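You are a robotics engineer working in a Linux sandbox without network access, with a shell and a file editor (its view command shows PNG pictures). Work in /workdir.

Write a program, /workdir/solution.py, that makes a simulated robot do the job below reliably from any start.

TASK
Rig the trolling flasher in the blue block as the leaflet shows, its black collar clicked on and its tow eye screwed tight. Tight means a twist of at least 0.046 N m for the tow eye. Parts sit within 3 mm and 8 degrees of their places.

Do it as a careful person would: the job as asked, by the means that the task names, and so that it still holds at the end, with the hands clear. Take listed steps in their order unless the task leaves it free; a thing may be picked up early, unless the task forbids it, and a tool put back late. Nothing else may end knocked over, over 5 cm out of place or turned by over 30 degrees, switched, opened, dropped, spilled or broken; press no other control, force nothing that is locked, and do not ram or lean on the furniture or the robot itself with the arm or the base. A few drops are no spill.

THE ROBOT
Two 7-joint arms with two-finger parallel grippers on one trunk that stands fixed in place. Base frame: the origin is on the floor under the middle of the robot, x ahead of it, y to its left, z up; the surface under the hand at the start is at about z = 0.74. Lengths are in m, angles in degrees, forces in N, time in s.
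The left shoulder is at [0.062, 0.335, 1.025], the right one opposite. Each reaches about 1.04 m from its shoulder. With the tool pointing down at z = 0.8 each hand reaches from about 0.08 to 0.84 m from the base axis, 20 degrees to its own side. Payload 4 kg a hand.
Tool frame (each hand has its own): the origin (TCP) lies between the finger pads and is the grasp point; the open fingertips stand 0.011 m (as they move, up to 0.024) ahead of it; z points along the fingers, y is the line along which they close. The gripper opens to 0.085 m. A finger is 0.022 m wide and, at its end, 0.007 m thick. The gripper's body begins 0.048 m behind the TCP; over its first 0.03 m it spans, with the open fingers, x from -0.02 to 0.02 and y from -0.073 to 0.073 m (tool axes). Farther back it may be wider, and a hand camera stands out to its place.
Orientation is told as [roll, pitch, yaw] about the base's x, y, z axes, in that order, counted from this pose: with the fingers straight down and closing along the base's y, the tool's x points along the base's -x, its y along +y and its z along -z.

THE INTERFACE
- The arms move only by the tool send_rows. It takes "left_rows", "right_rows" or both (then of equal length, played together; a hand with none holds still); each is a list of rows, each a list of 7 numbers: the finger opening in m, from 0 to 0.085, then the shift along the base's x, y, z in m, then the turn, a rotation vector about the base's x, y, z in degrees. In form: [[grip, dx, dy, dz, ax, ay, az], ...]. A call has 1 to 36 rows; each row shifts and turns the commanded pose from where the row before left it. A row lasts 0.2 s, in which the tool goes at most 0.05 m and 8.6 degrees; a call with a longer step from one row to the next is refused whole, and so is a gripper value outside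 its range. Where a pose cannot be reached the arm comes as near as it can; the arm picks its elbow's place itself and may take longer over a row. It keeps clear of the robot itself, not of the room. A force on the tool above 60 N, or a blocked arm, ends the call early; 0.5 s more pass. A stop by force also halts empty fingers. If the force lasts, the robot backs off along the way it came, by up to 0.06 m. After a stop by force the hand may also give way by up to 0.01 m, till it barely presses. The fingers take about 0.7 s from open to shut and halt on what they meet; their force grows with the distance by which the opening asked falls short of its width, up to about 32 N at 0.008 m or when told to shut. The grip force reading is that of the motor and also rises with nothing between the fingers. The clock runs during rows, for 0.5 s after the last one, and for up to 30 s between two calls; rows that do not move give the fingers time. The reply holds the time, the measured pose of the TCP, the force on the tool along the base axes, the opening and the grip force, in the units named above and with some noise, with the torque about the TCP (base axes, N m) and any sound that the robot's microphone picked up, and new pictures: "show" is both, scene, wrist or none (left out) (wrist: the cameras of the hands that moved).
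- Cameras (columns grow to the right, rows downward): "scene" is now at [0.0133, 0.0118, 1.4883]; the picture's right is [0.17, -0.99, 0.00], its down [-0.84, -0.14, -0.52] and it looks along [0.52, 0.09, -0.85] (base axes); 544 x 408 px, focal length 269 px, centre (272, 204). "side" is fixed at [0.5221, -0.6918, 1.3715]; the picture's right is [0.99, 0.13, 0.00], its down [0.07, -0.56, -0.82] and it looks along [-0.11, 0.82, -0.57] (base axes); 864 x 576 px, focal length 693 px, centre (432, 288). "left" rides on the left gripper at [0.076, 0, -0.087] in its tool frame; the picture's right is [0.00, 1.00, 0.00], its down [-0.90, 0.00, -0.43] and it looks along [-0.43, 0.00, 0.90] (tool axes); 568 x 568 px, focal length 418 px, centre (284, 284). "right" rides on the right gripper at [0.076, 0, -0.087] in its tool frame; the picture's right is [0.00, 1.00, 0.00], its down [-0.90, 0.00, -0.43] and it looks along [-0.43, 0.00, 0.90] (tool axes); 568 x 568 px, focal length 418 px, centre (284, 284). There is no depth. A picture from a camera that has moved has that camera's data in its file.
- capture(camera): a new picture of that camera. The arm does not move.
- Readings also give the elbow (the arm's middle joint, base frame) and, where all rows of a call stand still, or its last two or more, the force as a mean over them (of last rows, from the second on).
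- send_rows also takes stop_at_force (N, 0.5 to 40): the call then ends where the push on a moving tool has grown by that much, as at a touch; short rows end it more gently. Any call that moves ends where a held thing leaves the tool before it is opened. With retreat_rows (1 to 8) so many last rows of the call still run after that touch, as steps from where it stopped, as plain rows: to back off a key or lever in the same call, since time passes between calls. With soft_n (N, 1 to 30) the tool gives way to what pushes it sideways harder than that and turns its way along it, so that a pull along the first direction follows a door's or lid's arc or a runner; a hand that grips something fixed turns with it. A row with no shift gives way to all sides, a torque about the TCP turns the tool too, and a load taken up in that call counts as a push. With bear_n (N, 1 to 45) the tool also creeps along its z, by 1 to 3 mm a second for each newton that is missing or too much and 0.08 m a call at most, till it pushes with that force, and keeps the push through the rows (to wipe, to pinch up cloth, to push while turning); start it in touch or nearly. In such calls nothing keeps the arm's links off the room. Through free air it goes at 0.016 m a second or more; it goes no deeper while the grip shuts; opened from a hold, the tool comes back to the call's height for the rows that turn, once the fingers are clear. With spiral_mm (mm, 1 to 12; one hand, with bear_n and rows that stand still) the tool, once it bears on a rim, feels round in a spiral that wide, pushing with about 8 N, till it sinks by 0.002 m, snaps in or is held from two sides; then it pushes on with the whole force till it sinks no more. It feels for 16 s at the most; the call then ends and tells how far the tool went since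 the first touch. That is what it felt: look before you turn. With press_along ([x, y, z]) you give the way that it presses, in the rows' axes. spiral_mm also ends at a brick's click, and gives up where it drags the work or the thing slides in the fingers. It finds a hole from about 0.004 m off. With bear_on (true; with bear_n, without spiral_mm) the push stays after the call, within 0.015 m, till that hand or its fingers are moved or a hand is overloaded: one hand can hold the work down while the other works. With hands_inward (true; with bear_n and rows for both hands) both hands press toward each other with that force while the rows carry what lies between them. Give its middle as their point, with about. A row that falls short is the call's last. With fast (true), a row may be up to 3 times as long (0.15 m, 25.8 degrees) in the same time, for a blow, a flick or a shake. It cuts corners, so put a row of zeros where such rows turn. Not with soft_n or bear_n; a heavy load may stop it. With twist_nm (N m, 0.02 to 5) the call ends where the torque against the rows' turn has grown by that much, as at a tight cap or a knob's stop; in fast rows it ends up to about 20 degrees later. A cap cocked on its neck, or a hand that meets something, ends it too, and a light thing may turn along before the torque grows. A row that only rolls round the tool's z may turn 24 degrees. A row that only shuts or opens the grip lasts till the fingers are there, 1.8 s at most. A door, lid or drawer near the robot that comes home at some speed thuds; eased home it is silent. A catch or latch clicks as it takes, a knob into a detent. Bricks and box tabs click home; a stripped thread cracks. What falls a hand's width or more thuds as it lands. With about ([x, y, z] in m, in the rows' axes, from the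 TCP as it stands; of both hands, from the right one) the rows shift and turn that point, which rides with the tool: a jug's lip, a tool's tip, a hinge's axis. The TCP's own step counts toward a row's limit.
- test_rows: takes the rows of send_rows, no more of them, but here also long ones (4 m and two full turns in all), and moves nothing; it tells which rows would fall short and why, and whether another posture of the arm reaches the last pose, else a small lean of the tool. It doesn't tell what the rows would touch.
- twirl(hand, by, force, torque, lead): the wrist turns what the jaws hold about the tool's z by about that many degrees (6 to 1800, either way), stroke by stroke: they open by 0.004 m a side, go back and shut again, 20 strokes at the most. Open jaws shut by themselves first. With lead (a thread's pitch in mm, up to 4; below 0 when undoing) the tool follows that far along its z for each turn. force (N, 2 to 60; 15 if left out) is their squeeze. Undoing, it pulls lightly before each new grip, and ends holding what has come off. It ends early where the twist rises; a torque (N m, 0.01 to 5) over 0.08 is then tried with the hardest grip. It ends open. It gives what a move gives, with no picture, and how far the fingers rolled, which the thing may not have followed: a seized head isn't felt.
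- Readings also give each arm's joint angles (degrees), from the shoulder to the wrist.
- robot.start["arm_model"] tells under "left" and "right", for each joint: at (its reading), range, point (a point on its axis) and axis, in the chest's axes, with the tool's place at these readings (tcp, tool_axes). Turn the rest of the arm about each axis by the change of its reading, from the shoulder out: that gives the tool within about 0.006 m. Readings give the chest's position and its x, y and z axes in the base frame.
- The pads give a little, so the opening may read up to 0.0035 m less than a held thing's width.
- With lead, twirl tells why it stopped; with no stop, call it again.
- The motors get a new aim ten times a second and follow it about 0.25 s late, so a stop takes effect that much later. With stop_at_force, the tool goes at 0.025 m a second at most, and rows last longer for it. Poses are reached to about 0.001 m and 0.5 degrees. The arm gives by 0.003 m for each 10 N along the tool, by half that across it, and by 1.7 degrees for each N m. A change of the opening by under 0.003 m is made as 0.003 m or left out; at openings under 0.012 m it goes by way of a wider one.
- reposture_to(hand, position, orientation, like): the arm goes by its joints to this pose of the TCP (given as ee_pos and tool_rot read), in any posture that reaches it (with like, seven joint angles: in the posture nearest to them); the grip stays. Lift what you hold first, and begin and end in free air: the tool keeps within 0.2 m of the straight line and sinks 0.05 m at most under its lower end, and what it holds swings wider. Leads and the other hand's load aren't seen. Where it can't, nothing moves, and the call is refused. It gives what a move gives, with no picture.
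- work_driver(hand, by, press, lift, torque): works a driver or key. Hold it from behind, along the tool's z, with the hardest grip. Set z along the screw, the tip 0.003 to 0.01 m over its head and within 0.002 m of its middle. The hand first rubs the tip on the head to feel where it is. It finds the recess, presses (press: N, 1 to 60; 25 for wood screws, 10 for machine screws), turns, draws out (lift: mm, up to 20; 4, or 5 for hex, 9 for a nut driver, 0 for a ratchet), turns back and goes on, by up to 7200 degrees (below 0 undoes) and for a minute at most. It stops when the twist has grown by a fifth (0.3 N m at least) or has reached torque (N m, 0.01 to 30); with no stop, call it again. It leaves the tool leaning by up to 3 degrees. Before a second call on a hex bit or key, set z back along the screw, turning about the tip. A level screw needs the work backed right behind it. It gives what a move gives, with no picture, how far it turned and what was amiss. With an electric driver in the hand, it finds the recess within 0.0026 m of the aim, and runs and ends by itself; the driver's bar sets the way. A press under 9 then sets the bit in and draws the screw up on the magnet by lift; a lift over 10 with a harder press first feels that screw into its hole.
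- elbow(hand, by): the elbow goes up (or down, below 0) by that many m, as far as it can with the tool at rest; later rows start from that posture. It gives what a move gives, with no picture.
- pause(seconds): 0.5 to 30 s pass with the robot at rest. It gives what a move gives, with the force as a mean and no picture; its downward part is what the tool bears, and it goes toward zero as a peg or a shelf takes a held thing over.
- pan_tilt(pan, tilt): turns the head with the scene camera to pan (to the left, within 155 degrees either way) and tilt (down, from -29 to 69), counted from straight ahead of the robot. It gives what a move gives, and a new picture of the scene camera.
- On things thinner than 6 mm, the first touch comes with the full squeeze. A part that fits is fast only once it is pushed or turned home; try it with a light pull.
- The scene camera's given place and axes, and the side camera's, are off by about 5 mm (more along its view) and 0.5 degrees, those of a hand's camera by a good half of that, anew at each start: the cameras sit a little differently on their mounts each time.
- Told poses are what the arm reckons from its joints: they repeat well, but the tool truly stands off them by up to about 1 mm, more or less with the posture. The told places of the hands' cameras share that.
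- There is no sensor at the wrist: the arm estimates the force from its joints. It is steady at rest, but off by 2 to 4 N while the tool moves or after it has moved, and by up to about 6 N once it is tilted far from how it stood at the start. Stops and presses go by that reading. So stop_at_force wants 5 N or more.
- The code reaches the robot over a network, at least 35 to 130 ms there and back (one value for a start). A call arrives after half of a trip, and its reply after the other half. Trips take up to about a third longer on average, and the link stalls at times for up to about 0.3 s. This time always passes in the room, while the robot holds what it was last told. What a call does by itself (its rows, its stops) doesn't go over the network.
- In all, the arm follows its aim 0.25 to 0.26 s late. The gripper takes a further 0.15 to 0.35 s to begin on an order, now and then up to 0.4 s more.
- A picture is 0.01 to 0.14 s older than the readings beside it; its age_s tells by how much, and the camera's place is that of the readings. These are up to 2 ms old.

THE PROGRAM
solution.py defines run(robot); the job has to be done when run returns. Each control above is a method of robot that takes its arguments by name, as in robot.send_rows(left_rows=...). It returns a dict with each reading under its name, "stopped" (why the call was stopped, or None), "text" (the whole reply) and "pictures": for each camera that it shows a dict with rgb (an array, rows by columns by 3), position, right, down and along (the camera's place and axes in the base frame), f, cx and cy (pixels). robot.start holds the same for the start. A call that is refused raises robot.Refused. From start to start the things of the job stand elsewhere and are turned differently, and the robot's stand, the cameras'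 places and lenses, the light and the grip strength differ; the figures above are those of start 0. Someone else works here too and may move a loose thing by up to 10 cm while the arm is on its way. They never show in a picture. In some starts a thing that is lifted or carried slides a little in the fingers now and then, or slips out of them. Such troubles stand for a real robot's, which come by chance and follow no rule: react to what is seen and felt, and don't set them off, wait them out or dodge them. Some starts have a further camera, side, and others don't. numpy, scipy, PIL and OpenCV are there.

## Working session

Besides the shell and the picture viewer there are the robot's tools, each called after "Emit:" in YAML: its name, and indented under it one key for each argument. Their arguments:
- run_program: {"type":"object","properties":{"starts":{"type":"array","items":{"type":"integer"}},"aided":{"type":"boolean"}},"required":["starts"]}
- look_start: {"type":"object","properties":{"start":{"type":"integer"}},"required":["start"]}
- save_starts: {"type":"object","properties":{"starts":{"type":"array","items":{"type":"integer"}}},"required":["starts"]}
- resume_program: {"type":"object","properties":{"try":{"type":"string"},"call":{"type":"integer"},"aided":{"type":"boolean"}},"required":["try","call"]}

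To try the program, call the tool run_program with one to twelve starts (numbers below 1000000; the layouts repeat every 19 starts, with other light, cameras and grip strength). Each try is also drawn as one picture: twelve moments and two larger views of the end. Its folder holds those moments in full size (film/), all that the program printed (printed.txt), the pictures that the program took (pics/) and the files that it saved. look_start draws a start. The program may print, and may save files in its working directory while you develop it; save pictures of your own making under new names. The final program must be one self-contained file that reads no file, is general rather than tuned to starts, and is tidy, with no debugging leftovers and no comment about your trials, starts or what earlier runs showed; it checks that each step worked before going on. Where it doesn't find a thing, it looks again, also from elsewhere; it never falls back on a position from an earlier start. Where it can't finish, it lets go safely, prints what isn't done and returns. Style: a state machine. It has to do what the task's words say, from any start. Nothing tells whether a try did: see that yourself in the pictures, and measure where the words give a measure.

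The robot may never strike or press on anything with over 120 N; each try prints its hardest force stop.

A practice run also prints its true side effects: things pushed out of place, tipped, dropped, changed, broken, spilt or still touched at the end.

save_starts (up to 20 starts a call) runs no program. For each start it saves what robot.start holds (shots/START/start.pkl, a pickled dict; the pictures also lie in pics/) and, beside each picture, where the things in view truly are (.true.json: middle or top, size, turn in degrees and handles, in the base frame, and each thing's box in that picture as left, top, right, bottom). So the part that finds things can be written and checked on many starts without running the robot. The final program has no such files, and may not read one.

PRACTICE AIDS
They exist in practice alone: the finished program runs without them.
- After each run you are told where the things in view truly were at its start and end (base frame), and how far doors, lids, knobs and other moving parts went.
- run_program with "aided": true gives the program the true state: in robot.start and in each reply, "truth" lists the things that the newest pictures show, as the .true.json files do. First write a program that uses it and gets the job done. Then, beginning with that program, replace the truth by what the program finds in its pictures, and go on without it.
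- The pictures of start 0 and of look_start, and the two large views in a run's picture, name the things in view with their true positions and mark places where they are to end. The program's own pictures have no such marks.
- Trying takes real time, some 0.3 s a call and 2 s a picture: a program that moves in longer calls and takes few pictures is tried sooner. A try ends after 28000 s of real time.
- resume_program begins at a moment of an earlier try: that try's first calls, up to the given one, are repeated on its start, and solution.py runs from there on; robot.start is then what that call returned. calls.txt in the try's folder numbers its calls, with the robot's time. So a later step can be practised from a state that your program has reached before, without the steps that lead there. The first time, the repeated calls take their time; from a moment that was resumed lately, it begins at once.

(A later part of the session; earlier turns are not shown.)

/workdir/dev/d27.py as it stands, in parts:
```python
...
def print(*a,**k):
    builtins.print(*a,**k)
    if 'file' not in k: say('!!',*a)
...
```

```bash
cd /workdir && cat src/a_geom.py src/e_motion.py && cat dev/kinflat.py dev/kinlib.py
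```

```text
"""Rigs the trolling flasher in the blue block, in the order of its leaflet.

The parts are found by fitting their shapes to the pictures of the hand cameras. The job itself is the state machine
Rigger at the end of this file:

    get_bearings -> survey -> next_part -> approach -> take -> one of
        stand_shaft -> draw_back                          the shaft, into the block
        thread -> seat -> (press_collar) -> draw_back     a part with a bore, onto the shaft
        slot_leaf                                         a leaf, into the carrier
        start_eye -> tighten                              the tow eye, onto the shaft's tip
        set_down or put_back                              a part that is in the way or needs another grip
    -> next_part; after the last part: check_rig -> (turn_square, set_plumb) -> finish

A state that finds something amiss raises Trouble. That leads to recover, which tries again or looks for the part;
after several troubles in one step it leads to finish, which lets go and tells what is left undone.
"""
import collections
import contextlib
import copy
import itertools

import cv2
import numpy as np
from scipy.spatial import cKDTree
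from scipy.spatial.transform import Rotation

MM = 0.001
UP = np.array([0.0, 0.0, 1.0])
FINGERS_DOWN = np.diag([-1.0, 1.0, -1.0])
TABLE_Z, BOARD_Z = 0.74, 0.758
QUARTER = np.array([[0.0, 1.0], [-1.0, 0.0]])


class Trouble(Exception):
    """A step did not work out."""


# ---------------------------------------------------------------- geometry

def unit(v):
    v = np.asarray(v, float)
    return v / np.maximum(np.linalg.norm(v, axis=-1, keepdims=True), 1e-12)


def norm(v):
    return np.linalg.norm(v, axis=-1)


def turn(rotvec):
    """Rotation matrix of a rotation vector in radians."""
    x, y, z = rotvec
    angle = np.sqrt(x * x + y * y + z * z) + 1e-15
    k = np.array([[0, -z, y], [z, 0, -x], [-y, x, 0]]) / angle
    return np.eye(3) + np.sin(angle) * k + (1 - np.cos(angle)) * k @ k


def rotvec(R):
    return Rotation.from_matrix(R).as_rotvec()


def spin(degrees):
    return turn(UP * np.radians(degrees))


def heading(degrees):
    return spin(degrees)[:, 0]


def pitch(degrees):
    return turn([0, np.radians(degrees), 0])


def tipped(az, degrees):
    """The turn that leans the vertical toward az."""
    return turn(heading(az + 90) * np.radians(degrees))


def azimuth(v):
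    return np.degrees(np.arctan2(v[1], v[0]))


def wrap(degrees, period=360.0):
    return (degrees + period / 2) % period - period / 2


def lean(axis):
    """Angle between an axis and the vertical, in degrees."""
    return np.degrees(np.arccos(np.clip(axis[2], -1, 1)))


def angle_between(A, B):
    """How far two sets of axes are turned from each other, in degrees."""
    return np.degrees(np.arccos(np.clip((np.sum(A * B) - 1) / 2, -1, 1)))


def swing(a, b):
    """Shortest rotation that takes direction a to direction b."""
    a, b = unit(a), unit(b)
    normal = np.cross(a, b)
    if norm(normal) < 1e-9:
        normal = np.cross(a, [0.6, 0.8, 0.0] if abs(a[2]) > 0.5 else UP) * 1e-9
    return turn(unit(normal) * np.arctan2(norm(normal), a @ b))


def hand(az, tilt):
    """Tool axes with the camera side toward az; tilt swings the fingers that way, camera on top."""
    return spin(az) @ pitch(-tilt) @ np.diag([1.0, -1.0, -1.0])


def hand_angles(R):
    az = azimuth(R[:, 1]) + 90
    return wrap(az), np.degrees(np.arctan2(R[:, 2] @ heading(az), -R[2, 2]))


def at_height(p, z):
    return np.array([p[0], p[1], z])


class Pose:
    """Place and axes of a frame."""

    def __init__(self, p=(0, 0, 0), R=None):
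        self.p = np.array(p, float)
        self.R = np.eye(3) if R is None else np.array(R, float)

    def __call__(self, points):
        return np.asarray(points) @ self.R.T + self.p

    def __matmul__(self, other):
        return Pose(self(other.p), self.R @ other.R)

    def local(self, points):
        return (np.asarray(points) - self.p) @ self.R

    def inverse(self):
        return Pose(-self.p @ self.R, self.R.T)

    def shifted(self, by):
        return Pose(self.p + by, self.R)

    def nudged(self, x):
        return Pose(self.p + x[:3], turn(x[3:]) @ self.R)

    @property
    def axis(self):
        return self.R[:, 2]

    @property
    def yaw(self):
        return azimuth(self.R[:, 0])


# ---------------------------------------------------------------- moving about

PARKED = np.array([0.0, 0, 0, 52, 0, 95, 0])


def joint_line(a, b, step):
    return np.linspace(a, b, int(abs(b - a).max() / step) + 2)[1:]


class Mover:
    """Takes the hands from place to place, clear of the things on the bench and of the walls round it.

    Long ways are made by the joints, short ones by rows.
    """

    def __init__(self, robot):
        self.robot = robot
        self.arms = [Arm(robot, "right"), Arm(robot, "left")]
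        self.bench = None

    def hull(self, arm):
        """Boxes round a hand and what it holds."""
        boxes = hand_boxes(arm.opening if arm.load else max(arm.grip, arm.opening))
        if not arm.load:
            return boxes
        points = arm.held(arm.load.shape.cloud)
        cells = np.floor(points / 0.025) @ [1, 100, 10000]
        lumps = [points[cells == cell] for cell in np.unique(cells)]
        return np.concatenate([boxes, [[lump.min(0) - MM, lump.max(0) + MM] for lump in lumps]])

    def roomy(self, arm, track):
        """Whether the arm has leeway all along a joint path. Where it is short of it now, it may use a little more."""
        if track is None:
            return False
        cloud = self.bench.cloud(arm.load)
        tall = cloud[cloud[:, 2] > 0.92][::3]
        least = np.minimum(0, self.leeway(arm, arm.joints, tall) - [0.02, 0.02, 0.02, 0.025, 0.025, 0.005])
        return all(np.all(self.leeway(arm, q, tall) >= least) for q in track[::-2])

    def leeway(self, arm, q, tall):
        """A posture's spare room: to the two walls, under the elbow, to trunk and shoulders, to tall things."""
        tool, points, _ = arm.chain.forward(q)
        forearm, fist = np.linspace(points[3], points[5], 6), np.linspace(points[5], tool.p, 5)
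        limb = np.concatenate([forearm, fist])[:, :2]
        posts = np.array([[0, 0], *[each.chain.shoulder[:2] for each in self.arms]])
        return np.r_[self.bench.board.p[:2] + WALLS - limb.max(0), points[3, 2] - arm.chain.shoulder[2] - 0.07,
                     norm(limb).min() - 0.16, norm(fist[:, None, :2] - posts).min() - 0.15,
                     norm(forearm[:, None] - tall).min(initial=1) - 0.075]

    def postures(self, arm, poses):
        """Postures at the first of some poses, from which the arm can go through the others."""
        path = spread(poses)
        return (q for q in arm.chain.postures(poses[0]) if self.roomy(arm, arm.chain.follow(q, path)))

    def reaches(self, arm, *poses):
        return next(self.postures(arm, poses), None) is not None

    def clear(self, arm, poses, margin):
        boxes, cloud = self.hull(arm), self.bench.cloud(arm.load)
        return all(min(self.bench.room(pose, boxes, cloud), self.bench.headroom(pose, boxes)) > margin
                   for pose in poses)

    def free_above(self, arm, pose):
        """The lowest pose over a given one that has free air all round, as far as the arm reaches."""
        for _ in range(30):
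            higher = pose.shifted(UP * 0.01)
            if self.clear(arm, [pose], 0.028) or norm(arm.chain.wrist(higher)) > 0.715:
                break
            pose = higher
        return pose

    def passable(self, arm, stops):
        """Whether the arm can go by its joints from stop to stop."""
        if any(q is None for q in stops):
            return False
        track = np.concatenate([joint_line(a, b, 2.5) for a, b in zip(stops, stops[1:])])
        if not self.roomy(arm, track) or not all(arm.chain.within(q) for q in stops[1:]):
            return False
        tools = [arm.chain.forward(q)[0] for q in track]
        ends = np.array([arm.chain.forward(stops[0])[0].p, tools[-1].p])
        return all(self.clear(arm, [tool], min(0.025, norm(ends - tool.p).min() / 4)) for tool in tools[::-1])

    def joint_route(self, arm, goal):
        """The stops of the lowest way by the joints that touches nothing, or None."""
        start = arm.joints
        routes = [[start, goal]]
        for height in (0.9, 0.98, 1.05, 1.11, 1.17):
            a, b = arm.chain.lifted(start, height), arm.chain.lifted(goal, height)
            routes += [[start, a, goal], [start, b, goal], [start, a, b, goal]]
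        routes += [[start, a, PARKED, b, goal], [start, PARKED, goal]]
        for lift, bend in itertools.product((15, 30, 45), (0, 20, -15)):
            c, d = (q - [0, min(lift, q[1] + 15), 0, -bend, 0, 0, 0] for q in (start, goal))
            routes += [[start, c, b, goal], [start, a, d, goal], [start, c, d, goal], [start, c, PARKED, d, goal]]
        return next((stops for stops in routes if self.passable(arm, stops)), None)

    def ride(self, arm, stops, goal):
        """Goes along a route in hops that keep the tool near a straight line."""
        hops = [q for a, b in zip(stops, stops[1:]) if abs(b - a).max() > 1 for q in arm.chain.hops(a, b)]
        poses = [arm.chain.forward(q)[0] for q in hops[:-1]] + [goal]
        for pose, q in zip(poses, hops):
            if not arm.reposture(pose, q):
                half = (arm.joints + q) / 2
                if not (arm.reposture(arm.chain.forward(half)[0], half) and arm.reposture(pose, q)):
                    return False
        return True

    def glance(self, arm, *steps):
        """A picture from the first of some nearby places that the hand can get to, else from where it is."""
        for step in steps:
            path = spread([arm.aim, arm.aim.shifted(step)])
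            if norm(arm.chain.wrist(path[-1])) < 0.722 and self.roomy(arm, arm.chain.follow(arm.joints, path)):
                if self.clear(arm, path[-1:], 0.004):
                    return arm.look(path[-1], step=0.015)
        return arm.look()

    def look_down(self, arm, eye, target):
        """A picture taken from eye, or from a little farther out, toward a target; None if the arm can't get there."""
        arm.grip = OPEN
        for ahead, az in itertools.product((0, 0.04, 0.08), (0, 40, -40)):
            place = eye + [ahead, 0, 0]
            along = unit(target - place)
            right = unit(np.cross(along, heading(az)))
            if self.go(arm, Pose(place, np.c_[right, np.cross(along, right), along]) @ arm.mount.inverse()):
                return arm.look()
        return None

    def sweep(self, turn_number):
        """Pictures from above along the whole board, each half by the hand on its side; each turn from other places."""
        board, views = self.bench.board, []
        for k, y in enumerate(np.linspace(0.41, -0.41, 7 + turn_number % 3)):
            eye = board([(0.08, -0.05)[(k + turn_number) % 2], y, 0.4])
            views.append(self.look_down(self.arms[int(y > 0.01)], eye, board([-0.03 * (turn_number % 2), 0.8 * y, 0])))
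        return [view for view in views if view]

    def leave(self, arm):
        """Rises into free air."""
        risen = self.free_above(arm, arm.aim)
        if risen is not arm.aim:
            arm.move(risen, step=0.02)

    def go(self, arm, goal, then=()):
        """Brings a hand to a goal, in a posture from which it can go on through the poses of then; tells if it did."""
        for other in self.arms:
            if other is not arm:
                self.park(other)
        if norm(goal.p - arm.aim.p) < 0.2 and norm(rotvec(goal.R @ arm.aim.R.T)) < 0.6:
            if self.clear(arm, spread([arm.aim, goal])[1:], 0.005):
                if self.roomy(arm, arm.chain.follow(arm.joints, spread([arm.aim, goal, *then]))) and arm.move(goal):
                    return True
        self.leave(arm)
        entry = self.free_above(arm, goal)
        if not self.clear(arm, spread([entry, goal]), 0.002):
            return False
        for q in self.postures(arm, [entry, goal, *then]):
            stops = self.joint_route(arm, q)
            if stops and self.ride(arm, stops, entry) and (entry is goal or arm.move(goal, step=0.02)):
                return True
        return False

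    def travel(self, arm, goal, then=()):
        if not self.go(arm, goal, then):
            raise Trouble("the %s arm finds no way" % arm.name)

    def park(self, arm):
        """Folds an arm up out of the way."""
        if abs(arm.joints - PARKED)[[1, 3, 5]].max() < 8 and norm(arm.pose.p - arm.chain.forward(PARKED)[0].p) < 0.03:
            return
        self.leave(arm)
        stops = self.joint_route(arm, PARKED)
        if not (stops and self.ride(arm, stops, arm.chain.forward(PARKED)[0])):
            raise Trouble("the %s arm cannot make way" % arm.name)
"""kinflat.py leaf|star|shaft|steep|base seeds... : planner test for a dropped flat part"""
exec(open('/workdir/dev/replan.py').read().split('if __name__')[0])
what=sys.argv[1]
def forward(job,n):
    while len(job.rig)<n:
        due=sorted([t for t in job.bench.loose if job.is_due(t)],key=lambda t:-job.from_block(t.middle))[0];job.part=due
        if due.shape is SHAFT: due.pose=Pose(job.block.pose(UP*(BLOCK.height-TAB_DEPTH)),job.block.pose.R);job.shaft=due
        elif due.shape is LEAF: due.slot=len(job.rigged(LEAF));due.pose=job.leaf_seat(due.slot)
        else: due.pose=Pose(job.shaft.pose(UP*job.seat_height()),job.block.pose.R)
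        job.count_in()
for seed in map(int,sys.argv[2:]):
    rng=np.random.default_rng(seed);r,job=make(seed%19);b=job.bench
    forward(job,{'star':4,'shaft':0}.get(what,12));n0=len(job.rig)
    part=sorted([t for t in b.loose if job.is_due(t)],key=lambda t:-job.from_block(t.middle))[0];src=part.middle;part.fallen=True
    for _ in range(9999):
        s=rng.uniform(0,1)**2;xy=src*(1-s)+job.block.pose.p*s+np.r_[rng.normal(0,.04,2),0];z=BOARD_Z
        R={'leaf':spin(rng.uniform(0,360))@pitch(90)@spin(rng.choice([90,-90])),'star':spin(rng.uniform(0,90)),'shaft':spin(rng.normal(-90,25))@pitch(91)@spin(90+rng.uniform(-42,42)),
           'steep':spin(rng.uniform(0,360))@turn([rng.uniform(-.7,.7),0,0])@pitch(rng.uniform(40,140)),'base':spin(rng.normal(0,5)+rng.choice([0,180]))@pitch(90)@spin(rng.choice([90,-90]))}[what]
        if what=='base': xy=src+[rng.normal(0,.008),rng.choice([-.0225,.0225]),0];z+=.006
        part.pose=part.shape.resting(R,xy,z);c=b.cloud(part);c=c[c[:,2]>BOARD_Z+.0085*(what=='base')]
        if b.inset(xy)>.012 and cKDTree(c).query(part.cloud)[0].min()>(.002 if what=='base' else .005) and job.from_block(xy)>.07: break
    job.part=part;job.arm=job.arms[0];print(seed,'n=%d'%n0,end=' ');play(job,job.approach)
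"""offline kinematic test of the planner: kinsim.py layouts..."""
exec(open('/workdir/dev/teye.py').read().split("if __name__")[0])
import time
class Sim:
    class Refused(Exception): pass
    def __init__(s,N):
        s.start=pickle.load(open('/workdir/shots/%d/start.pkl'%N,'rb'));s.ch={n:Chain(s.start,n) for n in('left','right')}
        s.q={n:PARKED.copy() for n in s.ch};s.p={n:s.ch[n].forward(s.q[n])[0] for n in s.ch};s.o={n:.085 for n in s.ch};s.hops=0
        s.start={**s.start,**s.reply()}
    def reply(s):
        r=dict(stopped=None,text='heard: snap',t=0)
        for n in s.ch:
            r[n+'_ee_pos']=s.p[n].p;r[n+'_tool_rot']=Rotation.from_matrix(s.p[n].R@FINGERS_DOWN).as_euler('xyz',degrees=True)
            r[n+'_opening']=s.o[n];r[n+'_force']=[0,0,0];r[n+'_joint angles']=s.q[n]
        return r
    def send_rows(s,**kw):
        for n in s.ch:
            for row in kw.get(n+'_rows',[]):
                g=s.p[n].nudged(np.r_[row[1:4],np.radians(row[4:])])
                for p in spread([s.p[n],g])[1:]:
                    q=s.ch[n].solve(s.q[n],p,12)
                    if q is None or np.any(abs(q)>s.ch[n].limits[:,1]): raise Trouble('row fails %s %s %s'%(n,s.q[n].round(),p.p))
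                    s.q[n]=q
                s.p[n]=g;s.o[n]=row[0] if row[0]>0 else s.job.grasp.width
        return s.reply()
    def pause(s,**kw): return s.reply()
    def twirl(s,**kw): return {**s.reply(),'stopped':'torque asked for'}
    def reposture_to(s,hand,position,orientation,like):
        p=Pose(position,Rotation.from_euler('xyz',orientation,degrees=True).as_matrix()@FINGERS_DOWN)
        q=s.ch[hand].solve(np.array(like),p,20);s.hops+=1
        z=min(s.ch[hand].forward(e)[0].p[2] for e in np.linspace(s.q[hand],q,9))
        if z<min(p.p[2],s.p[hand].p[2])-.05: print('   !! sinks');raise s.Refused()
        s.q[hand]=q;s.p[hand]=p;return s.reply()
class V:
    covered=0
    def in_hand(s): return s
def _look(self,*poses,**kw): self.move(*poses,rest=1,**kw);return V()
Arm.look=_look
fit=lambda shape,pose,*a,**k:(pose,1.0)
best_move=lambda shape,pose,*a,**k:pose
Rigger.find_again=lambda self,thing,views:thing.pose
presence=lambda *a:1
HOOD.draw=lambda *a:0;Rigger.measure_foot=lambda *a:None
Rigger.measure_spinner=lambda self,t,v:t.pose
Rigger.check_rim_hold=lambda *a:None
_low=Rigger.lower
def _lower(self,distance,down=-UP,**k):
    st=sys._getframe(1).f_code.co_name
    if st=='lower_on_shaft' and sys._getframe(2).f_code.co_name=='start_eye': distance-=.009
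    elif st in('put_back','set_down'): distance-=.001
    elif st in('stand_shaft',) or k.get('force')==6: distance-=.004
    return _low(self,distance,down,**k)
Rigger.lower=_lower
note=lambda *a:None
LOG=[]
def log(a,tag='',tgt=None):
    if tag in('shut','settled','set down','touch') or tag.startswith(('turned','back','in ','swung','inward')):
        az,t=hand_angles(a.pose.R);LOG.append('%s %s(%d,%d)'%(tag,a.name[0],az,t))
def make(N):
    r=Sim(N);job=r.job=Rigger(r);job.bench=loadb(N);[setattr(t,'measured',False) for t in job.bench.loose];job.block=[t for t in job.bench.fixtures if t.shape is BLOCK][0]
    return r,job
```

```bash
cd /workdir && cat src/b_arm.py
```

```text
# ---------------------------------------------------------------- pictures

def sample(img, uv):
    shape = uv.shape[:-1]
    flat = uv.reshape(shape[0], -1, 2).astype(np.float32)
    got = cv2.remap(img, flat[..., 0], flat[..., 1], cv2.INTER_LINEAR, borderMode=cv2.BORDER_REPLICATE)
    return got.reshape(*shape, -1)


def segment(a, b, count):
    """Points along a straight edge, and its direction at each."""
    a, b = np.array(a, float), np.array(b, float)
    return a + (np.arange(count)[:, None] + 0.5) / count * (b - a), np.tile(unit(b - a), (count, 1))


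def stack(pieces):
    return tuple(np.concatenate(column) for column in zip(*pieces))


def refine(residuals, x, sigma, rounds=2, prior=None):
    """Gauss-Newton steps on residuals(x), with a prior of spread sigma."""
    x, sigma = np.array(x, float), np.asarray(sigma, float)
    prior = np.zeros(len(x)) if prior is None else prior
    for _ in range(rounds):
        r = residuals(x)
        J = np.array([(residuals(x + step) - r) * 100 for step in np.diag(sigma) / 100]).T
        x -= sigma * np.linalg.solve(J.T @ J + np.eye(len(x)), J.T @ r + (x - prior) / sigma)
    return x


class View:
    """A picture with the pose of its camera (axes: right, down, along)."""

    def __init__(self, picture, camera, tool=None, opening=0.085):
        self.rgb = np.asarray(picture["rgb"])[..., :3]
        self.camera, self.tool, self.opening, self.bench = camera, tool, opening, None
        self.f = picture["f"]
        self.centre = np.array([picture["cx"], picture["cy"]]) - 0.5
        self.size = np.array(self.rgb.shape[1::-1])
        self.img = cv2.GaussianBlur((self.rgb.astype(np.float32) / 255) ** 0.6, (0, 0), 0.7)
        self.covered = finger_mask(self) if tool else np.zeros(self.rgb.shape[:2], np.uint8)

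    def in_hand(self, held=Pose()):
        """The same picture, with its camera given in the frame of the tool or of what it holds."""
        view = copy.copy(self)
        view.camera, view.tool = (self.tool @ held).inverse() @ self.camera, held.inverse()
        return view

    def project(self, points):
        q = self.camera.local(points)
        return q[..., :2] / np.maximum(q[..., 2:], 1e-3) * self.f + self.centre

    def pixels(self):
        return np.dstack(np.meshgrid(*map(np.arange, self.size)))

    def contains(self, uv, margin=3):
        return np.all((uv >= margin) & (uv < self.size - margin), axis=-1)

    def rays(self, uv):
        xy = (np.asarray(uv, float) - self.centre) / self.f
        return np.concatenate([xy, np.ones_like(xy[..., :1])], -1) @ self.camera.R.T

    def hit(self, uv, z):
        """Where pixels lie in the level plane at height z."""
        d = self.rays(uv)
        return self.camera.p + d * (z - self.camera.p[2]) / d[..., 2:]

    def outline(self, points, tangents):
        """Pixels of edge points, and the edges' normals there."""
        uv = self.project(points)
        return uv, unit(self.project(points + 1e-4 * tangents) - uv) @ QUARTER

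    def contrast(self, uv, normals, reach, sign=None):
        """Edge strength along the normals, in steps of half a pixel."""
        steps = np.arange(-reach - 1, reach + 1.01, 0.5)
        line = uv[:, None] + steps[None, :, None] * normals[:, None]
        side = 1.5 * (normals @ QUARTER)[:, None]
        profile = (sample(self.img, line - side) + sample(self.img, line) + sample(self.img, line + side)) / 3
        slope = profile[:, 2:] - profile[:, :-2]
        strength = norm(slope)
        if sign is not None:
            signed = np.maximum(0, slope.sum(2) * sign[:, None] / np.sqrt(3))
            strength = np.where(sign[:, None] == 0, strength, signed)
        return steps[1:-1], strength

    def nearest_edges(self, uv, normals, reach, sign=None):
        """Offset and strength of the best edge near each pixel."""
        steps, g = self.contrast(uv, normals, reach, sign)
        peak = (g[:, 1:-1] >= g[:, :-2]) & (g[:, 1:-1] > g[:, 2:])
        merit = peak * np.sqrt(g[:, 1:-1]) * np.exp(-0.5 * (steps[1:-1] / reach) ** 2)
        k, i = merit.argmax(1) + 1, np.arange(len(uv))
        a, b, c = g[i, k - 1], g[i, k], g[i, k + 1]
        offset = steps[k] + 0.5 * np.clip(0.5 * (a - c) / np.minimum(a - 2 * b + c, -1e-6), -0.5, 0.5)
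        return offset, b * (merit.max(1) > 0)


# ---------------------------------------------------------------- the hand

CAMERA_MOUNT = Pose([0.0762, 0, -0.0867], np.array([[0, 1, 0], [-0.9023, 0, -0.4311], [-0.4311, 0, 0.9023]]).T)
PAD_HALF, OPEN = 11 * MM, 0.085


def fingertip(opening):
    """How far the fingertips stand ahead of the TCP."""
    return np.sqrt(57.15 ** 2 - (opening / MM / 2 - 5.3) ** 2) * MM - 32.9 * MM


def pad_edges():
    """Edges of the open pads in the tool frame, with the way to their brighter side."""
    face, tip = 42.6, 10.4
    lines = [((11, face + 1.35, -25), (11, face + 1.35, 5), 14, (0, 1, 0)),
             ((11, face + 6.45, -25), (11, face + 6.45, -8), 8, (0, -1, 0)),
             ((11, face + 2, -27.1), (11, face + 5.5, -27.1), 6, (0, 0, 1)),
             ((-11, face, -25), (-11, face, 5), 14, (0, -1, 0)),
             ((-6, face, tip), (5, face, tip), 8, (0, -1, 0)),
             ((10, face + 1.5, 8.1), (10, face + 5, 8.1), 5, (0, 0, 0))]
    pieces = []
    for mirror in ([1, 1, 1], [1, -1, 1]):
        for a, b, count, bright in lines:
            points, tangents = segment(a, b, count)
            pieces.append((points * mirror * MM, tangents * mirror, np.tile(bright, (count, 1)) * mirror))
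    return stack(pieces)


def find_mount(picture):
    """The camera's pose on the hand, from where it sees the open pads."""
    points, tangents, bright = pad_edges()
    sigma = np.repeat([2.5 * MM, 0.004], 3)
    view = View(picture, CAMERA_MOUNT)

    def pixels(x):
        view.camera = CAMERA_MOUNT.nudged(x)
        return view.project(points)

    target, normals = view.outline(points, tangents)
    sign = np.sign(np.round(((view.project(points + 1e-4 * bright) - target) * normals).sum(1), 6))
    gray = cv2.GaussianBlur(view.img.mean(2), (0, 0), 1.5)
    slope = np.dstack([cv2.Sobel(gray, -1, 1, 0), cv2.Sobel(gray, -1, 0, 1)]) / 8
    shifts = np.mgrid[-42:43:1.5, -42:43:1.5].reshape(2, -1).T
    for side in np.split(np.arange(len(points)), 2):
        g = (sample(slope, target[side, None] + shifts) * normals[side, None]).sum(2) * sign[side, None]
        target[side] += shifts[np.clip(g, -0.02, 0.02).mean(0).argmax()]
    x = refine(lambda x: (pixels(x) - target).ravel() / 10, np.zeros(6), sigma)
    for reach in (6, 4, 3, 2, 2):
        uv = pixels(x)
        offset, strength = view.nearest_edges(uv, normals, reach, sign)
        target = uv + normals * offset[:, None]
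        for _ in range(3):
            miss = ((pixels(x) - target) * normals).sum(1)
            weight = np.clip(strength / 0.02, 0, 1) / np.sqrt(1 + (4 * miss / reach) ** 2) / 0.4
            x = refine(lambda x: ((pixels(x) - target) * normals).sum(1) * weight, x, sigma, 1)
    return CAMERA_MOUNT.nudged(x)


class Chain:
    """Kinematics of one arm, to tell in advance what it can reach and where its elbow will go."""

    def __init__(self, start, name):
        model = start["arm_model"][name]
        chest = Pose(start["chest position"], np.array(start["chest axes"]).T)
        self.zero, self.limits = np.array(model["at"]), np.array(model["range"])
        self.points, self.axes = chest(model["point"]), unit(np.array(model["axis"]) @ chest.R.T)
        self.tool = chest @ Pose(model["tcp"], Rotation.from_matrix(np.array(model["tool_axes"]).T).as_matrix())
        self.shoulder = self.points[1]

    def forward(self, q):
        """The tool's pose, and a point and the axis of each joint."""
        R, t = np.eye(3), np.zeros(3)
        points, axes = np.zeros((7, 3)), np.zeros((7, 3))
        for i, angle in enumerate(np.radians(q - self.zero)):
            points[i], axes[i] = R @ self.points[i] + t, R @ self.axes[i]
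            R = R @ turn(self.axes[i] * angle)
            t = points[i] - R @ self.points[i]
        return Pose(t, R) @ self.tool, points, axes

    def wrist(self, pose):
        """The wrist's place for a tool pose, from the shoulder."""
        return pose.p - 0.31 * pose.axis - self.shoulder

    def solve(self, q, pose, rounds, free=1.0):
        """The joint angles nearest to q that give a pose, or None."""
        for _ in range(rounds):
            tool, points, axes = self.forward(q)
            error = np.r_[pose.p - tool.p, 0.3 * rotvec(pose.R @ tool.R.T)]
            if norm(error) < 4e-4:
                return q
            J = np.vstack([np.cross(axes, tool.p - points).T, 0.3 * axes.T]) * free
            dq = np.degrees(J.T @ np.linalg.solve(J @ J.T + 2e-5 * np.eye(6), error))
            q = q + dq * min(1, 30 / abs(dq).max())
        return None

    def within(self, q):
        """Whether the joints are off their stops, the wrist is bent the usual way and the upper arm is not far back."""
        return np.all((q > self.limits[:, 0] + 4) & (q < self.limits[:, 1] - 3)) and q[5] > 8 and q[1] > -20

    def postures(self, pose):
        """Joint angles for a pose, those with the elbow highest first."""
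        wrist = self.wrist(pose)
        for swivel in (0, 20, -20, 45, -45) if 0.265 < norm(wrist) < 0.728 else ():
            seed = np.array([azimuth(wrist) * self.axes[0, 2] + 0.7 * swivel, 35, swivel, 100, 0, 50, 0])
            q = self.solve(seed, pose, 25, np.arange(7) != 2)
            if q is not None and wrap(q[5]) < 0:
                q = self.solve(q * [1, 1, 1, 1, 1, -1, 1] + [0, 0, 0, 0, 180, 0, 180], pose, 6)
            if q is not None and self.within(wrap(q)):
                yield wrap(q)

    def follow(self, q, poses):
        """The joint angles along a path of small steps; None if it meets a stop or whips the arm round."""
        track = []
        for pose in poses:
            last, q = q, self.solve(q, pose, 6)
            if q is None or not self.within(q) or (track and abs(q - last).max() > 13):
                return None
            track.append(q)
        return track

    def hops(self, a, b):
        """Stops on the straight way by the joints from a to b, between which the tool neither swings wide nor sags."""
        places = np.array([self.forward(q)[0].p for q in np.linspace(a, b, 9)])
        swings = norm(places - np.linspace(places[0], places[-1], 9)).max()
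        if swings < 0.12 and places[[0, -1], 2].min() - places[:, 2].min() < 0.03 and abs(b - a).max() < 165:
            return [b]
        return self.hops(a, (a + b) / 2) + self.hops((a + b) / 2, b)

    def lifted(self, q, height):
        """A posture like q with the tool at a height at least, drawn toward the shoulder if that is out of reach."""
        pose = self.forward(q)[0]
        pose = pose.shifted(UP * max(0.0, height - pose.p[2]))
        while norm(self.wrist(pose)) > 0.71:
            pose = pose.shifted(-0.01 * unit(self.wrist(pose) * [1, 1, 0]))
        return self.solve(q, pose, 25)


class Arm:
    """One arm with its gripper and camera. Rows are steps of the commanded pose, which is kept as aim."""

    def __init__(self, robot, name):
        self.robot, self.name = robot, name
        self.chain = Chain(robot.start, name)
        self.mount = CAMERA_MOUNT
        self.load, self.held, self.lost, self.width = None, None, None, 0.0
        self.read(robot.start)
        self.aim, self.grip = self.pose, min(OPEN, self.opening)
        self.heard = ""

    def read(self, reply):
        self.reply = reply
        angles = Rotation.from_euler("xyz", reply[self.name + "_tool_rot"], degrees=True)
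        self.pose = Pose(reply[self.name + "_ee_pos"], angles.as_matrix() @ FINGERS_DOWN)
        self.opening = reply[self.name + "_opening"]
        self.joints = np.array(reply[self.name + "_joint angles"])

    def rows(self, poses, step=0.045, turn_step=8.0):
        rows, last = [], self.aim
        for pose in poses:
            change = np.r_[pose.p - last.p, np.degrees(rotvec(pose.R @ last.R.T))]
            count = int(np.ceil(max(norm(change[:3]) / step, norm(change[3:]) / turn_step, 1e-9)))
            rows += [[self.grip, *map(float, change / count)]] * count
            last = pose
        return rows

    def move(self, *poses, step=0.045, turn_step=8.0, rest=0, show=None, **options):
        """Moves through poses and tells whether it got to the last."""
        rows = self.rows(poses, step, turn_step) + [[self.grip, 0, 0, 0, 0, 0, 0]] * rest
        for first in range(0, len(rows), 36):
            batch = rows[first:first + 36]
            if show and first + 36 >= len(rows):
                options["show"] = show
            self.read(self.robot.send_rows(**{self.name + "_rows": batch}, **options))
            self.heard += self.reply["text"]
            for row in batch:
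                self.aim = self.aim.nudged(np.r_[row[1:4], np.radians(row[4:])])
            astray = norm(self.pose.p - self.aim.p) > 6 * MM or norm(rotvec(self.pose.R @ self.aim.R.T)) > 0.04
            if self.reply["stopped"] or astray or "bear_n" in options:
                self.aim = self.pose
                self.check_load()
                return False
            self.check_load()
        return True

    def press(self, force, way, *poses, rest=4, turn_step=0.7):
        """Pushes along a way, also while it moves slowly through poses."""
        self.move(*poses, step=0.004, turn_step=turn_step, rest=rest, bear_n=force, press_along=list(map(float, way)))

    def take_stock(self):
        """Reads anew where the arm is, after a call that was broken off."""
        self.read(self.robot.pause(seconds=0.5))
        self.aim = self.pose

    def check_load(self):
        if self.load and self.opening < max(self.width / 2, self.width - 5 * MM):
            name, self.load, self.lost = self.load.kind.name, None, self.pose @ self.held
            raise Trouble("the %s slipped from the fingers" % name)

    def settle(self, pose, point=(0, 0, 0), rise=9 * MM):
        """Comes down to a pose again and again, aiming off till a point of the tool stands where it should."""
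        offset = np.zeros(3)
        for _ in range(4):
            aim = pose.shifted(offset)
            self.move(aim.shifted([2 * MM, 2 * MM, rise]),
                      *[aim.shifted(UP * rise * k / 6) for k in (3, 2, 1, 0)], rest=1)
            miss = pose(point) - self.pose(point)
            if norm(miss[:2]) < 0.35 * MM:
                break
            offset += 0.8 * np.clip(miss, -2 * MM, 2 * MM)

    def slide(self, by, step=0.045, **options):
        return self.move(self.aim.shifted(by), step=step, **options)

    def set_grip(self, opening, rest=2):
        self.grip = float(np.clip(opening, 0, OPEN))
        self.move(rest=rest)

    def reposture(self, pose, joints):
        angles = Rotation.from_matrix(pose.R @ FINGERS_DOWN).as_euler("xyz", degrees=True)
        try:
            self.read(self.robot.reposture_to(hand=self.name, position=pose.p.tolist(), orientation=angles.tolist(),
                                              like=joints.tolist()))
        except self.robot.Refused:
            return False
        self.aim = pose if norm(pose.p - self.pose.p) < 4 * MM else self.pose
        self.check_load()
        return True

    def look(self, *poses, **options):
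        """A picture of the hand's camera, taken at rest after the given move."""
        self.move(*poses, rest=2, show="wrist", **options)
        pictures = self.reply["pictures"]
        picture = pictures.get(self.name) or self.robot.capture(camera=self.name)["pictures"][self.name]
        return View(picture, self.pose @ self.mount, self.pose, self.opening)
```

```bash
cd /workdir && grep -n "def hand_boxes" -A22 src/c_shapes.py; grep -n "class Plan" -A32 src/*.py; grep -n "^class Shape" -A62 src/c_shapes.py; sed -n '/^LEAF/,/^STANDS/p' src/c_shapes.py | head -70; cat dev/replan.py; grep -n "Plan(" src/*.py; python3 -c "import numpy,scipy;print(numpy.__version__,scipy.__version__)"
```

```text
255:def hand_boxes(opening):
256-    """The hand as boxes in the tool frame: pads, fingers, links, body, camera and wrist."""
257-    face, tip = opening / 2 / MM, fingertip(opening) / MM
258-    sided = [((-11, face, tip - 37.5), (11, face + 6.5, tip)),
259-             ((-8, face + 6, tip - 22), (8, face + 13, tip - 2)),
260-             ((-14, face + 1, tip - 50), (14, face + 20, tip - 22)),
261-             ((-20, min(face, 8), -62), (20, face / 2 + 46, tip - 47))]
262-    boxes = sided + [((a[0], -b[1], a[2]), (b[0], -a[1], b[2])) for a, b in sided]
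263-    boxes += [((-20, -73, -105), (20, 73, -52)), ((-38, -42, -150), (38, 42, -100)), ((-56, -20, -123), (-34, 20, -84)),
264-              ((60, -18, -118), (99, 18, -83)), ((30, -48, -172), (84, 48, -135)), ((-46, -46, -260), (46, 46, -150)),
265-              ((-75, -75, -385), (75, 75, -260))]
266-    return np.array(boxes) * MM
267-
268-
269-def finger_mask(view):
270-    """The pixels of a hand's picture that its own fingers cover."""
271-    mask = np.zeros(view.size[::-1], np.uint8)
272-    for low, high in hand_boxes(view.opening)[:9]:
273-        fill(mask, cv2.convexHull(view.project(view.tool(Box(low / MM, high / MM).corners)).astype(np.float32)))
274-    return cv2.dilate(mask, np.ones((5, 5), np.uint8))
275-
276-
277-# ---------------------------------------------------------------- fitting shapes to pictures
src/c_shapes.py:176:class Plan:
src/c_shapes.py-177-    """A shape as seen from straight above."""
src/c_shapes.py-178-
src/c_shapes.py-179-    def __init__(self, shape, pose):
src/c_shapes.py-180-        size = int(shape.radius / MM) + 30
src/c_shapes.py-181-        self.corner, drawn = pose(shape.middle)[:2] - size * MM, np.zeros((2 * size, 2 * size), np.uint8)
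src/c_shapes.py-182-        for piece in shape.pieces:
src/c_shapes.py-183-            frame = pose @ piece.place
src/c_shapes.py-184-            piece.draw(drawn, lambda points: ((frame(points)[:, :2] - self.corner)[:, ::-1] / MM).astype(np.float32))
src/c_shapes.py-185-        outward, inward = (cv2.distanceTransform(side, cv2.DIST_L2, 5) for side in (1 - drawn, drawn))
src/c_shapes.py-186-        self.distance = (outward - inward) * MM
src/c_shapes.py-187-
src/c_shapes.py-188-    def outside(self, points):
src/c_shapes.py-189-        """How far points lie outside its outline."""
src/c_shapes.py-190-        cells = np.round((points[:, :2] - self.corner) / MM).astype(int)
src/c_shapes.py-191-        return self.distance[tuple(np.clip(cells, 0, len(self.distance) - 1).T)]
src/c_shapes.py-192-
src/c_shapes.py-193-    def around(self, gap):
src/c_shapes.py-194-        return self.corner + np.argwhere(abs(self.distance - gap) < 0.5 * MM) * MM
src/c_shapes.py-195-
src/c_shapes.py-196-
src/c_shapes.py-197-def star_half_width(out):
src/c_shapes.py-198-    return 90 - np.sqrt(60.1 ** 2 - out ** 2)
src/c_shapes.py-199-
src/c_shapes.py-200-
src/c_shapes.py-201-def leaf_half_width(out):
src/c_shapes.py-202-    return np.sqrt(59.4 ** 2 - out ** 2) - 43.9
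src/c_shapes.py-203-
src/c_shapes.py-204-
src/c_shapes.py-205-def star_rim():
src/c_shapes.py-206-    out = np.linspace(-39.3, 39.3, 15)
src/c_shapes.py-207-    return np.concatenate([np.c_[star_half_width(out), out] @ spin(angle)[:2, :2].T for angle in (0, 90, 180, 270)])
src/c_shapes.py-208-
127:class Shape:
128-    """A thing made of pieces; its z is its axis, counted from its foot."""
129-
130-    SIGHT_STEPS = np.array([0.5, 1, 1.7, 2.6, 3.8, 5.5, 8, 11, 15, 19, 24, 30, 38, 48]) * MM
131-
132-    def __init__(self, *pieces, face=None):
133-        self.pieces, self.face = pieces, face
134-        self.corners = np.concatenate([piece.place(piece.corners) for piece in pieces])
135-        self.cloud = np.concatenate([piece.place(piece.cloud()) for piece in pieces])
136-        self.height = self.corners[:, 2].max()
137-        self.middle = UP * self.height / 2
138-        self.radius = norm(self.corners - self.middle).max()
139-
140-    def showing(self, R):
141-        """What shows of it: of a mirror-bright part that stands, its top face alone."""
142-        return self.face if self.face and lean(R[:, 2]) < 20 else self
143-
144-    def edges(self, eye):
145-        """Edge points that can be seen from eye, and their directions."""
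146-        found = []
147-        for piece in self.pieces:
148-            points, tangents = piece.edges(piece.place.local(eye))
149-            found.append((piece.place(points), tangents @ piece.place.R.T))
150-        points, tangents = stack(found)
151-        sight = unit(eye - points)
152-        line = points[:, None] + self.SIGHT_STEPS[:, None] * sight[:, None]
153-        hidden = np.any([piece.holds(piece.place.local(line)).any(1) for piece in self.pieces], axis=0)
154-        keep = ~hidden & (abs((sight * tangents).sum(1)) < 0.995)
155-        return points[keep], tangents[keep]
156-
157-    def draw(self, view, pose, mask=None, corner=(0, 0)):
158-        mask = np.zeros(view.size[::-1], np.uint8) if mask is None else mask
159-        for piece in self.pieces:
160-            frame = pose @ piece.place
161-            piece.draw(mask, lambda points: (view.project(frame(points)) - corner).astype(np.float32))
162-        return mask
163-
164-    def raised(self, height):
165-        """Its pieces, moved up along its axis."""
166-        pieces = [copy.copy(piece) for piece in self.pieces]
167-        for piece in pieces:
168-            piece.place = piece.place.shifted(UP * height)
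169-        return pieces
170-
171-    def resting(self, R, xy, floor):
172-        """The pose with these axes whose middle is over xy and that touches the floor."""
173-        return Pose(at_height(xy - R @ self.middle, floor - (self.corners @ R[2]).min()), R)
174-
175-
176-class Plan:
177-    """A shape as seen from straight above."""
178-
179-    def __init__(self, shape, pose):
180-        size = int(shape.radius / MM) + 30
181-        self.corner, drawn = pose(shape.middle)[:2] - size * MM, np.zeros((2 * size, 2 * size), np.uint8)
182-        for piece in shape.pieces:
183-            frame = pose @ piece.place
184-            piece.draw(drawn, lambda points: ((frame(points)[:, :2] - self.corner)[:, ::-1] / MM).astype(np.float32))
185-        outward, inward = (cv2.distanceTransform(side, cv2.DIST_L2, 5) for side in (1 - drawn, drawn))
186-        self.distance = (outward - inward) * MM
187-
188-    def outside(self, points):
189-        """How far points lie outside its outline."""
LEAF = Shape(Sheet(leaf_rim(), Pose(R=ON_EDGE)))
TAB = Shape(Box((-5.7, -2, 0), (5.7, 2, 22)), Round([(5, 22), (5, 25)]))
SHAFT = Shape(*TAB.pieces, Rod(25, 223))
BLOCK = Shape(Box((-50, -35, 0), (50, 35, 22)))
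EASEL = Pose(R=pitch(-68))
LEAFLET = Shape(Sheet([(0, -210), (60, -210), (60, 210), (0, 210)], EASEL))
BOARD = Shape(Box((-150, -380, -18), (150, 380, 0)))

# What belongs to a thing and stays when it is taken, in that thing's frame.
STANDS = {
exec(open('/workdir/dev/kinlib.py').read())
# replay planning from a checkpoint: r.py run ck
def resume(run,ck):
    r=Sim(int(run.split('start')[1])%19);job,st=load_state('/workdir/runs/%s/%s'%(run,ck),r);r.job=job
    for a in job.arms:
        r.ch[a.name]=a.chain;r.q[a.name]=a.joints;r.p[a.name]=a.chain.forward(a.joints)[0];a.aim=r.p[a.name];r.o[a.name]=a.opening
    return job,st
def play(job,state):
    b=job.bench;n0=len(job.rig);n=0;LOG.clear();part=job.part
    LOG.append('%s at %s az %d lean %d:'%(part.kind.name,b.board.local(part.middle).round(3),azimuth(part.pose.axis),lean(part.pose.axis)))
    t0=time.time();tr=0
    while len(job.rig)==n0 and n<90:
        try:
            nm=state.__name__;t1=time.time();state=state();n+=1
            if nm=='slide_part': LOG.append('-> %s az %d (%.0fs)'%(b.board.local(part.middle)[:2].round(2),azimuth(part.pose.axis),time.time()-t1))
            elif time.time()-t1>6: LOG.append('[%s %.0fs]'%(nm,time.time()-t1))
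            if nm=='set_down' and part.shape is LEAF: part.pose=b.settled(LEAF,part.pose@Pose(R=spin(90*(abs(part.pose.R[2,1])<.7))))
        except Trouble as e:
            LOG.append("\n   TROUBLE %s in %s"%(e,state.__name__));tr+=1;state=job.next_part
            if tr>1: break
    print('%.0fs'%(time.time()-t0),' '.join(LOG).replace('settled ','>'),'' if len(job.rig)>n0 else 'FAIL',flush=True)
if __name__=='__main__':
    job,st=resume(sys.argv[1],sys.argv[2]);play(job,job.approach)
src/e2_survey.py:70:    cloud, plan, inner = pose(face.cloud), Plan(face, pose), []
src/g_job.py:493:        plan, beside = Plan(part.shape, part.pose), cloud[(cloud[:, 2] > low) & (cloud[:, 2] < rim[:, 2].max() + 0.012)]
2.3.5 1.16.1
```

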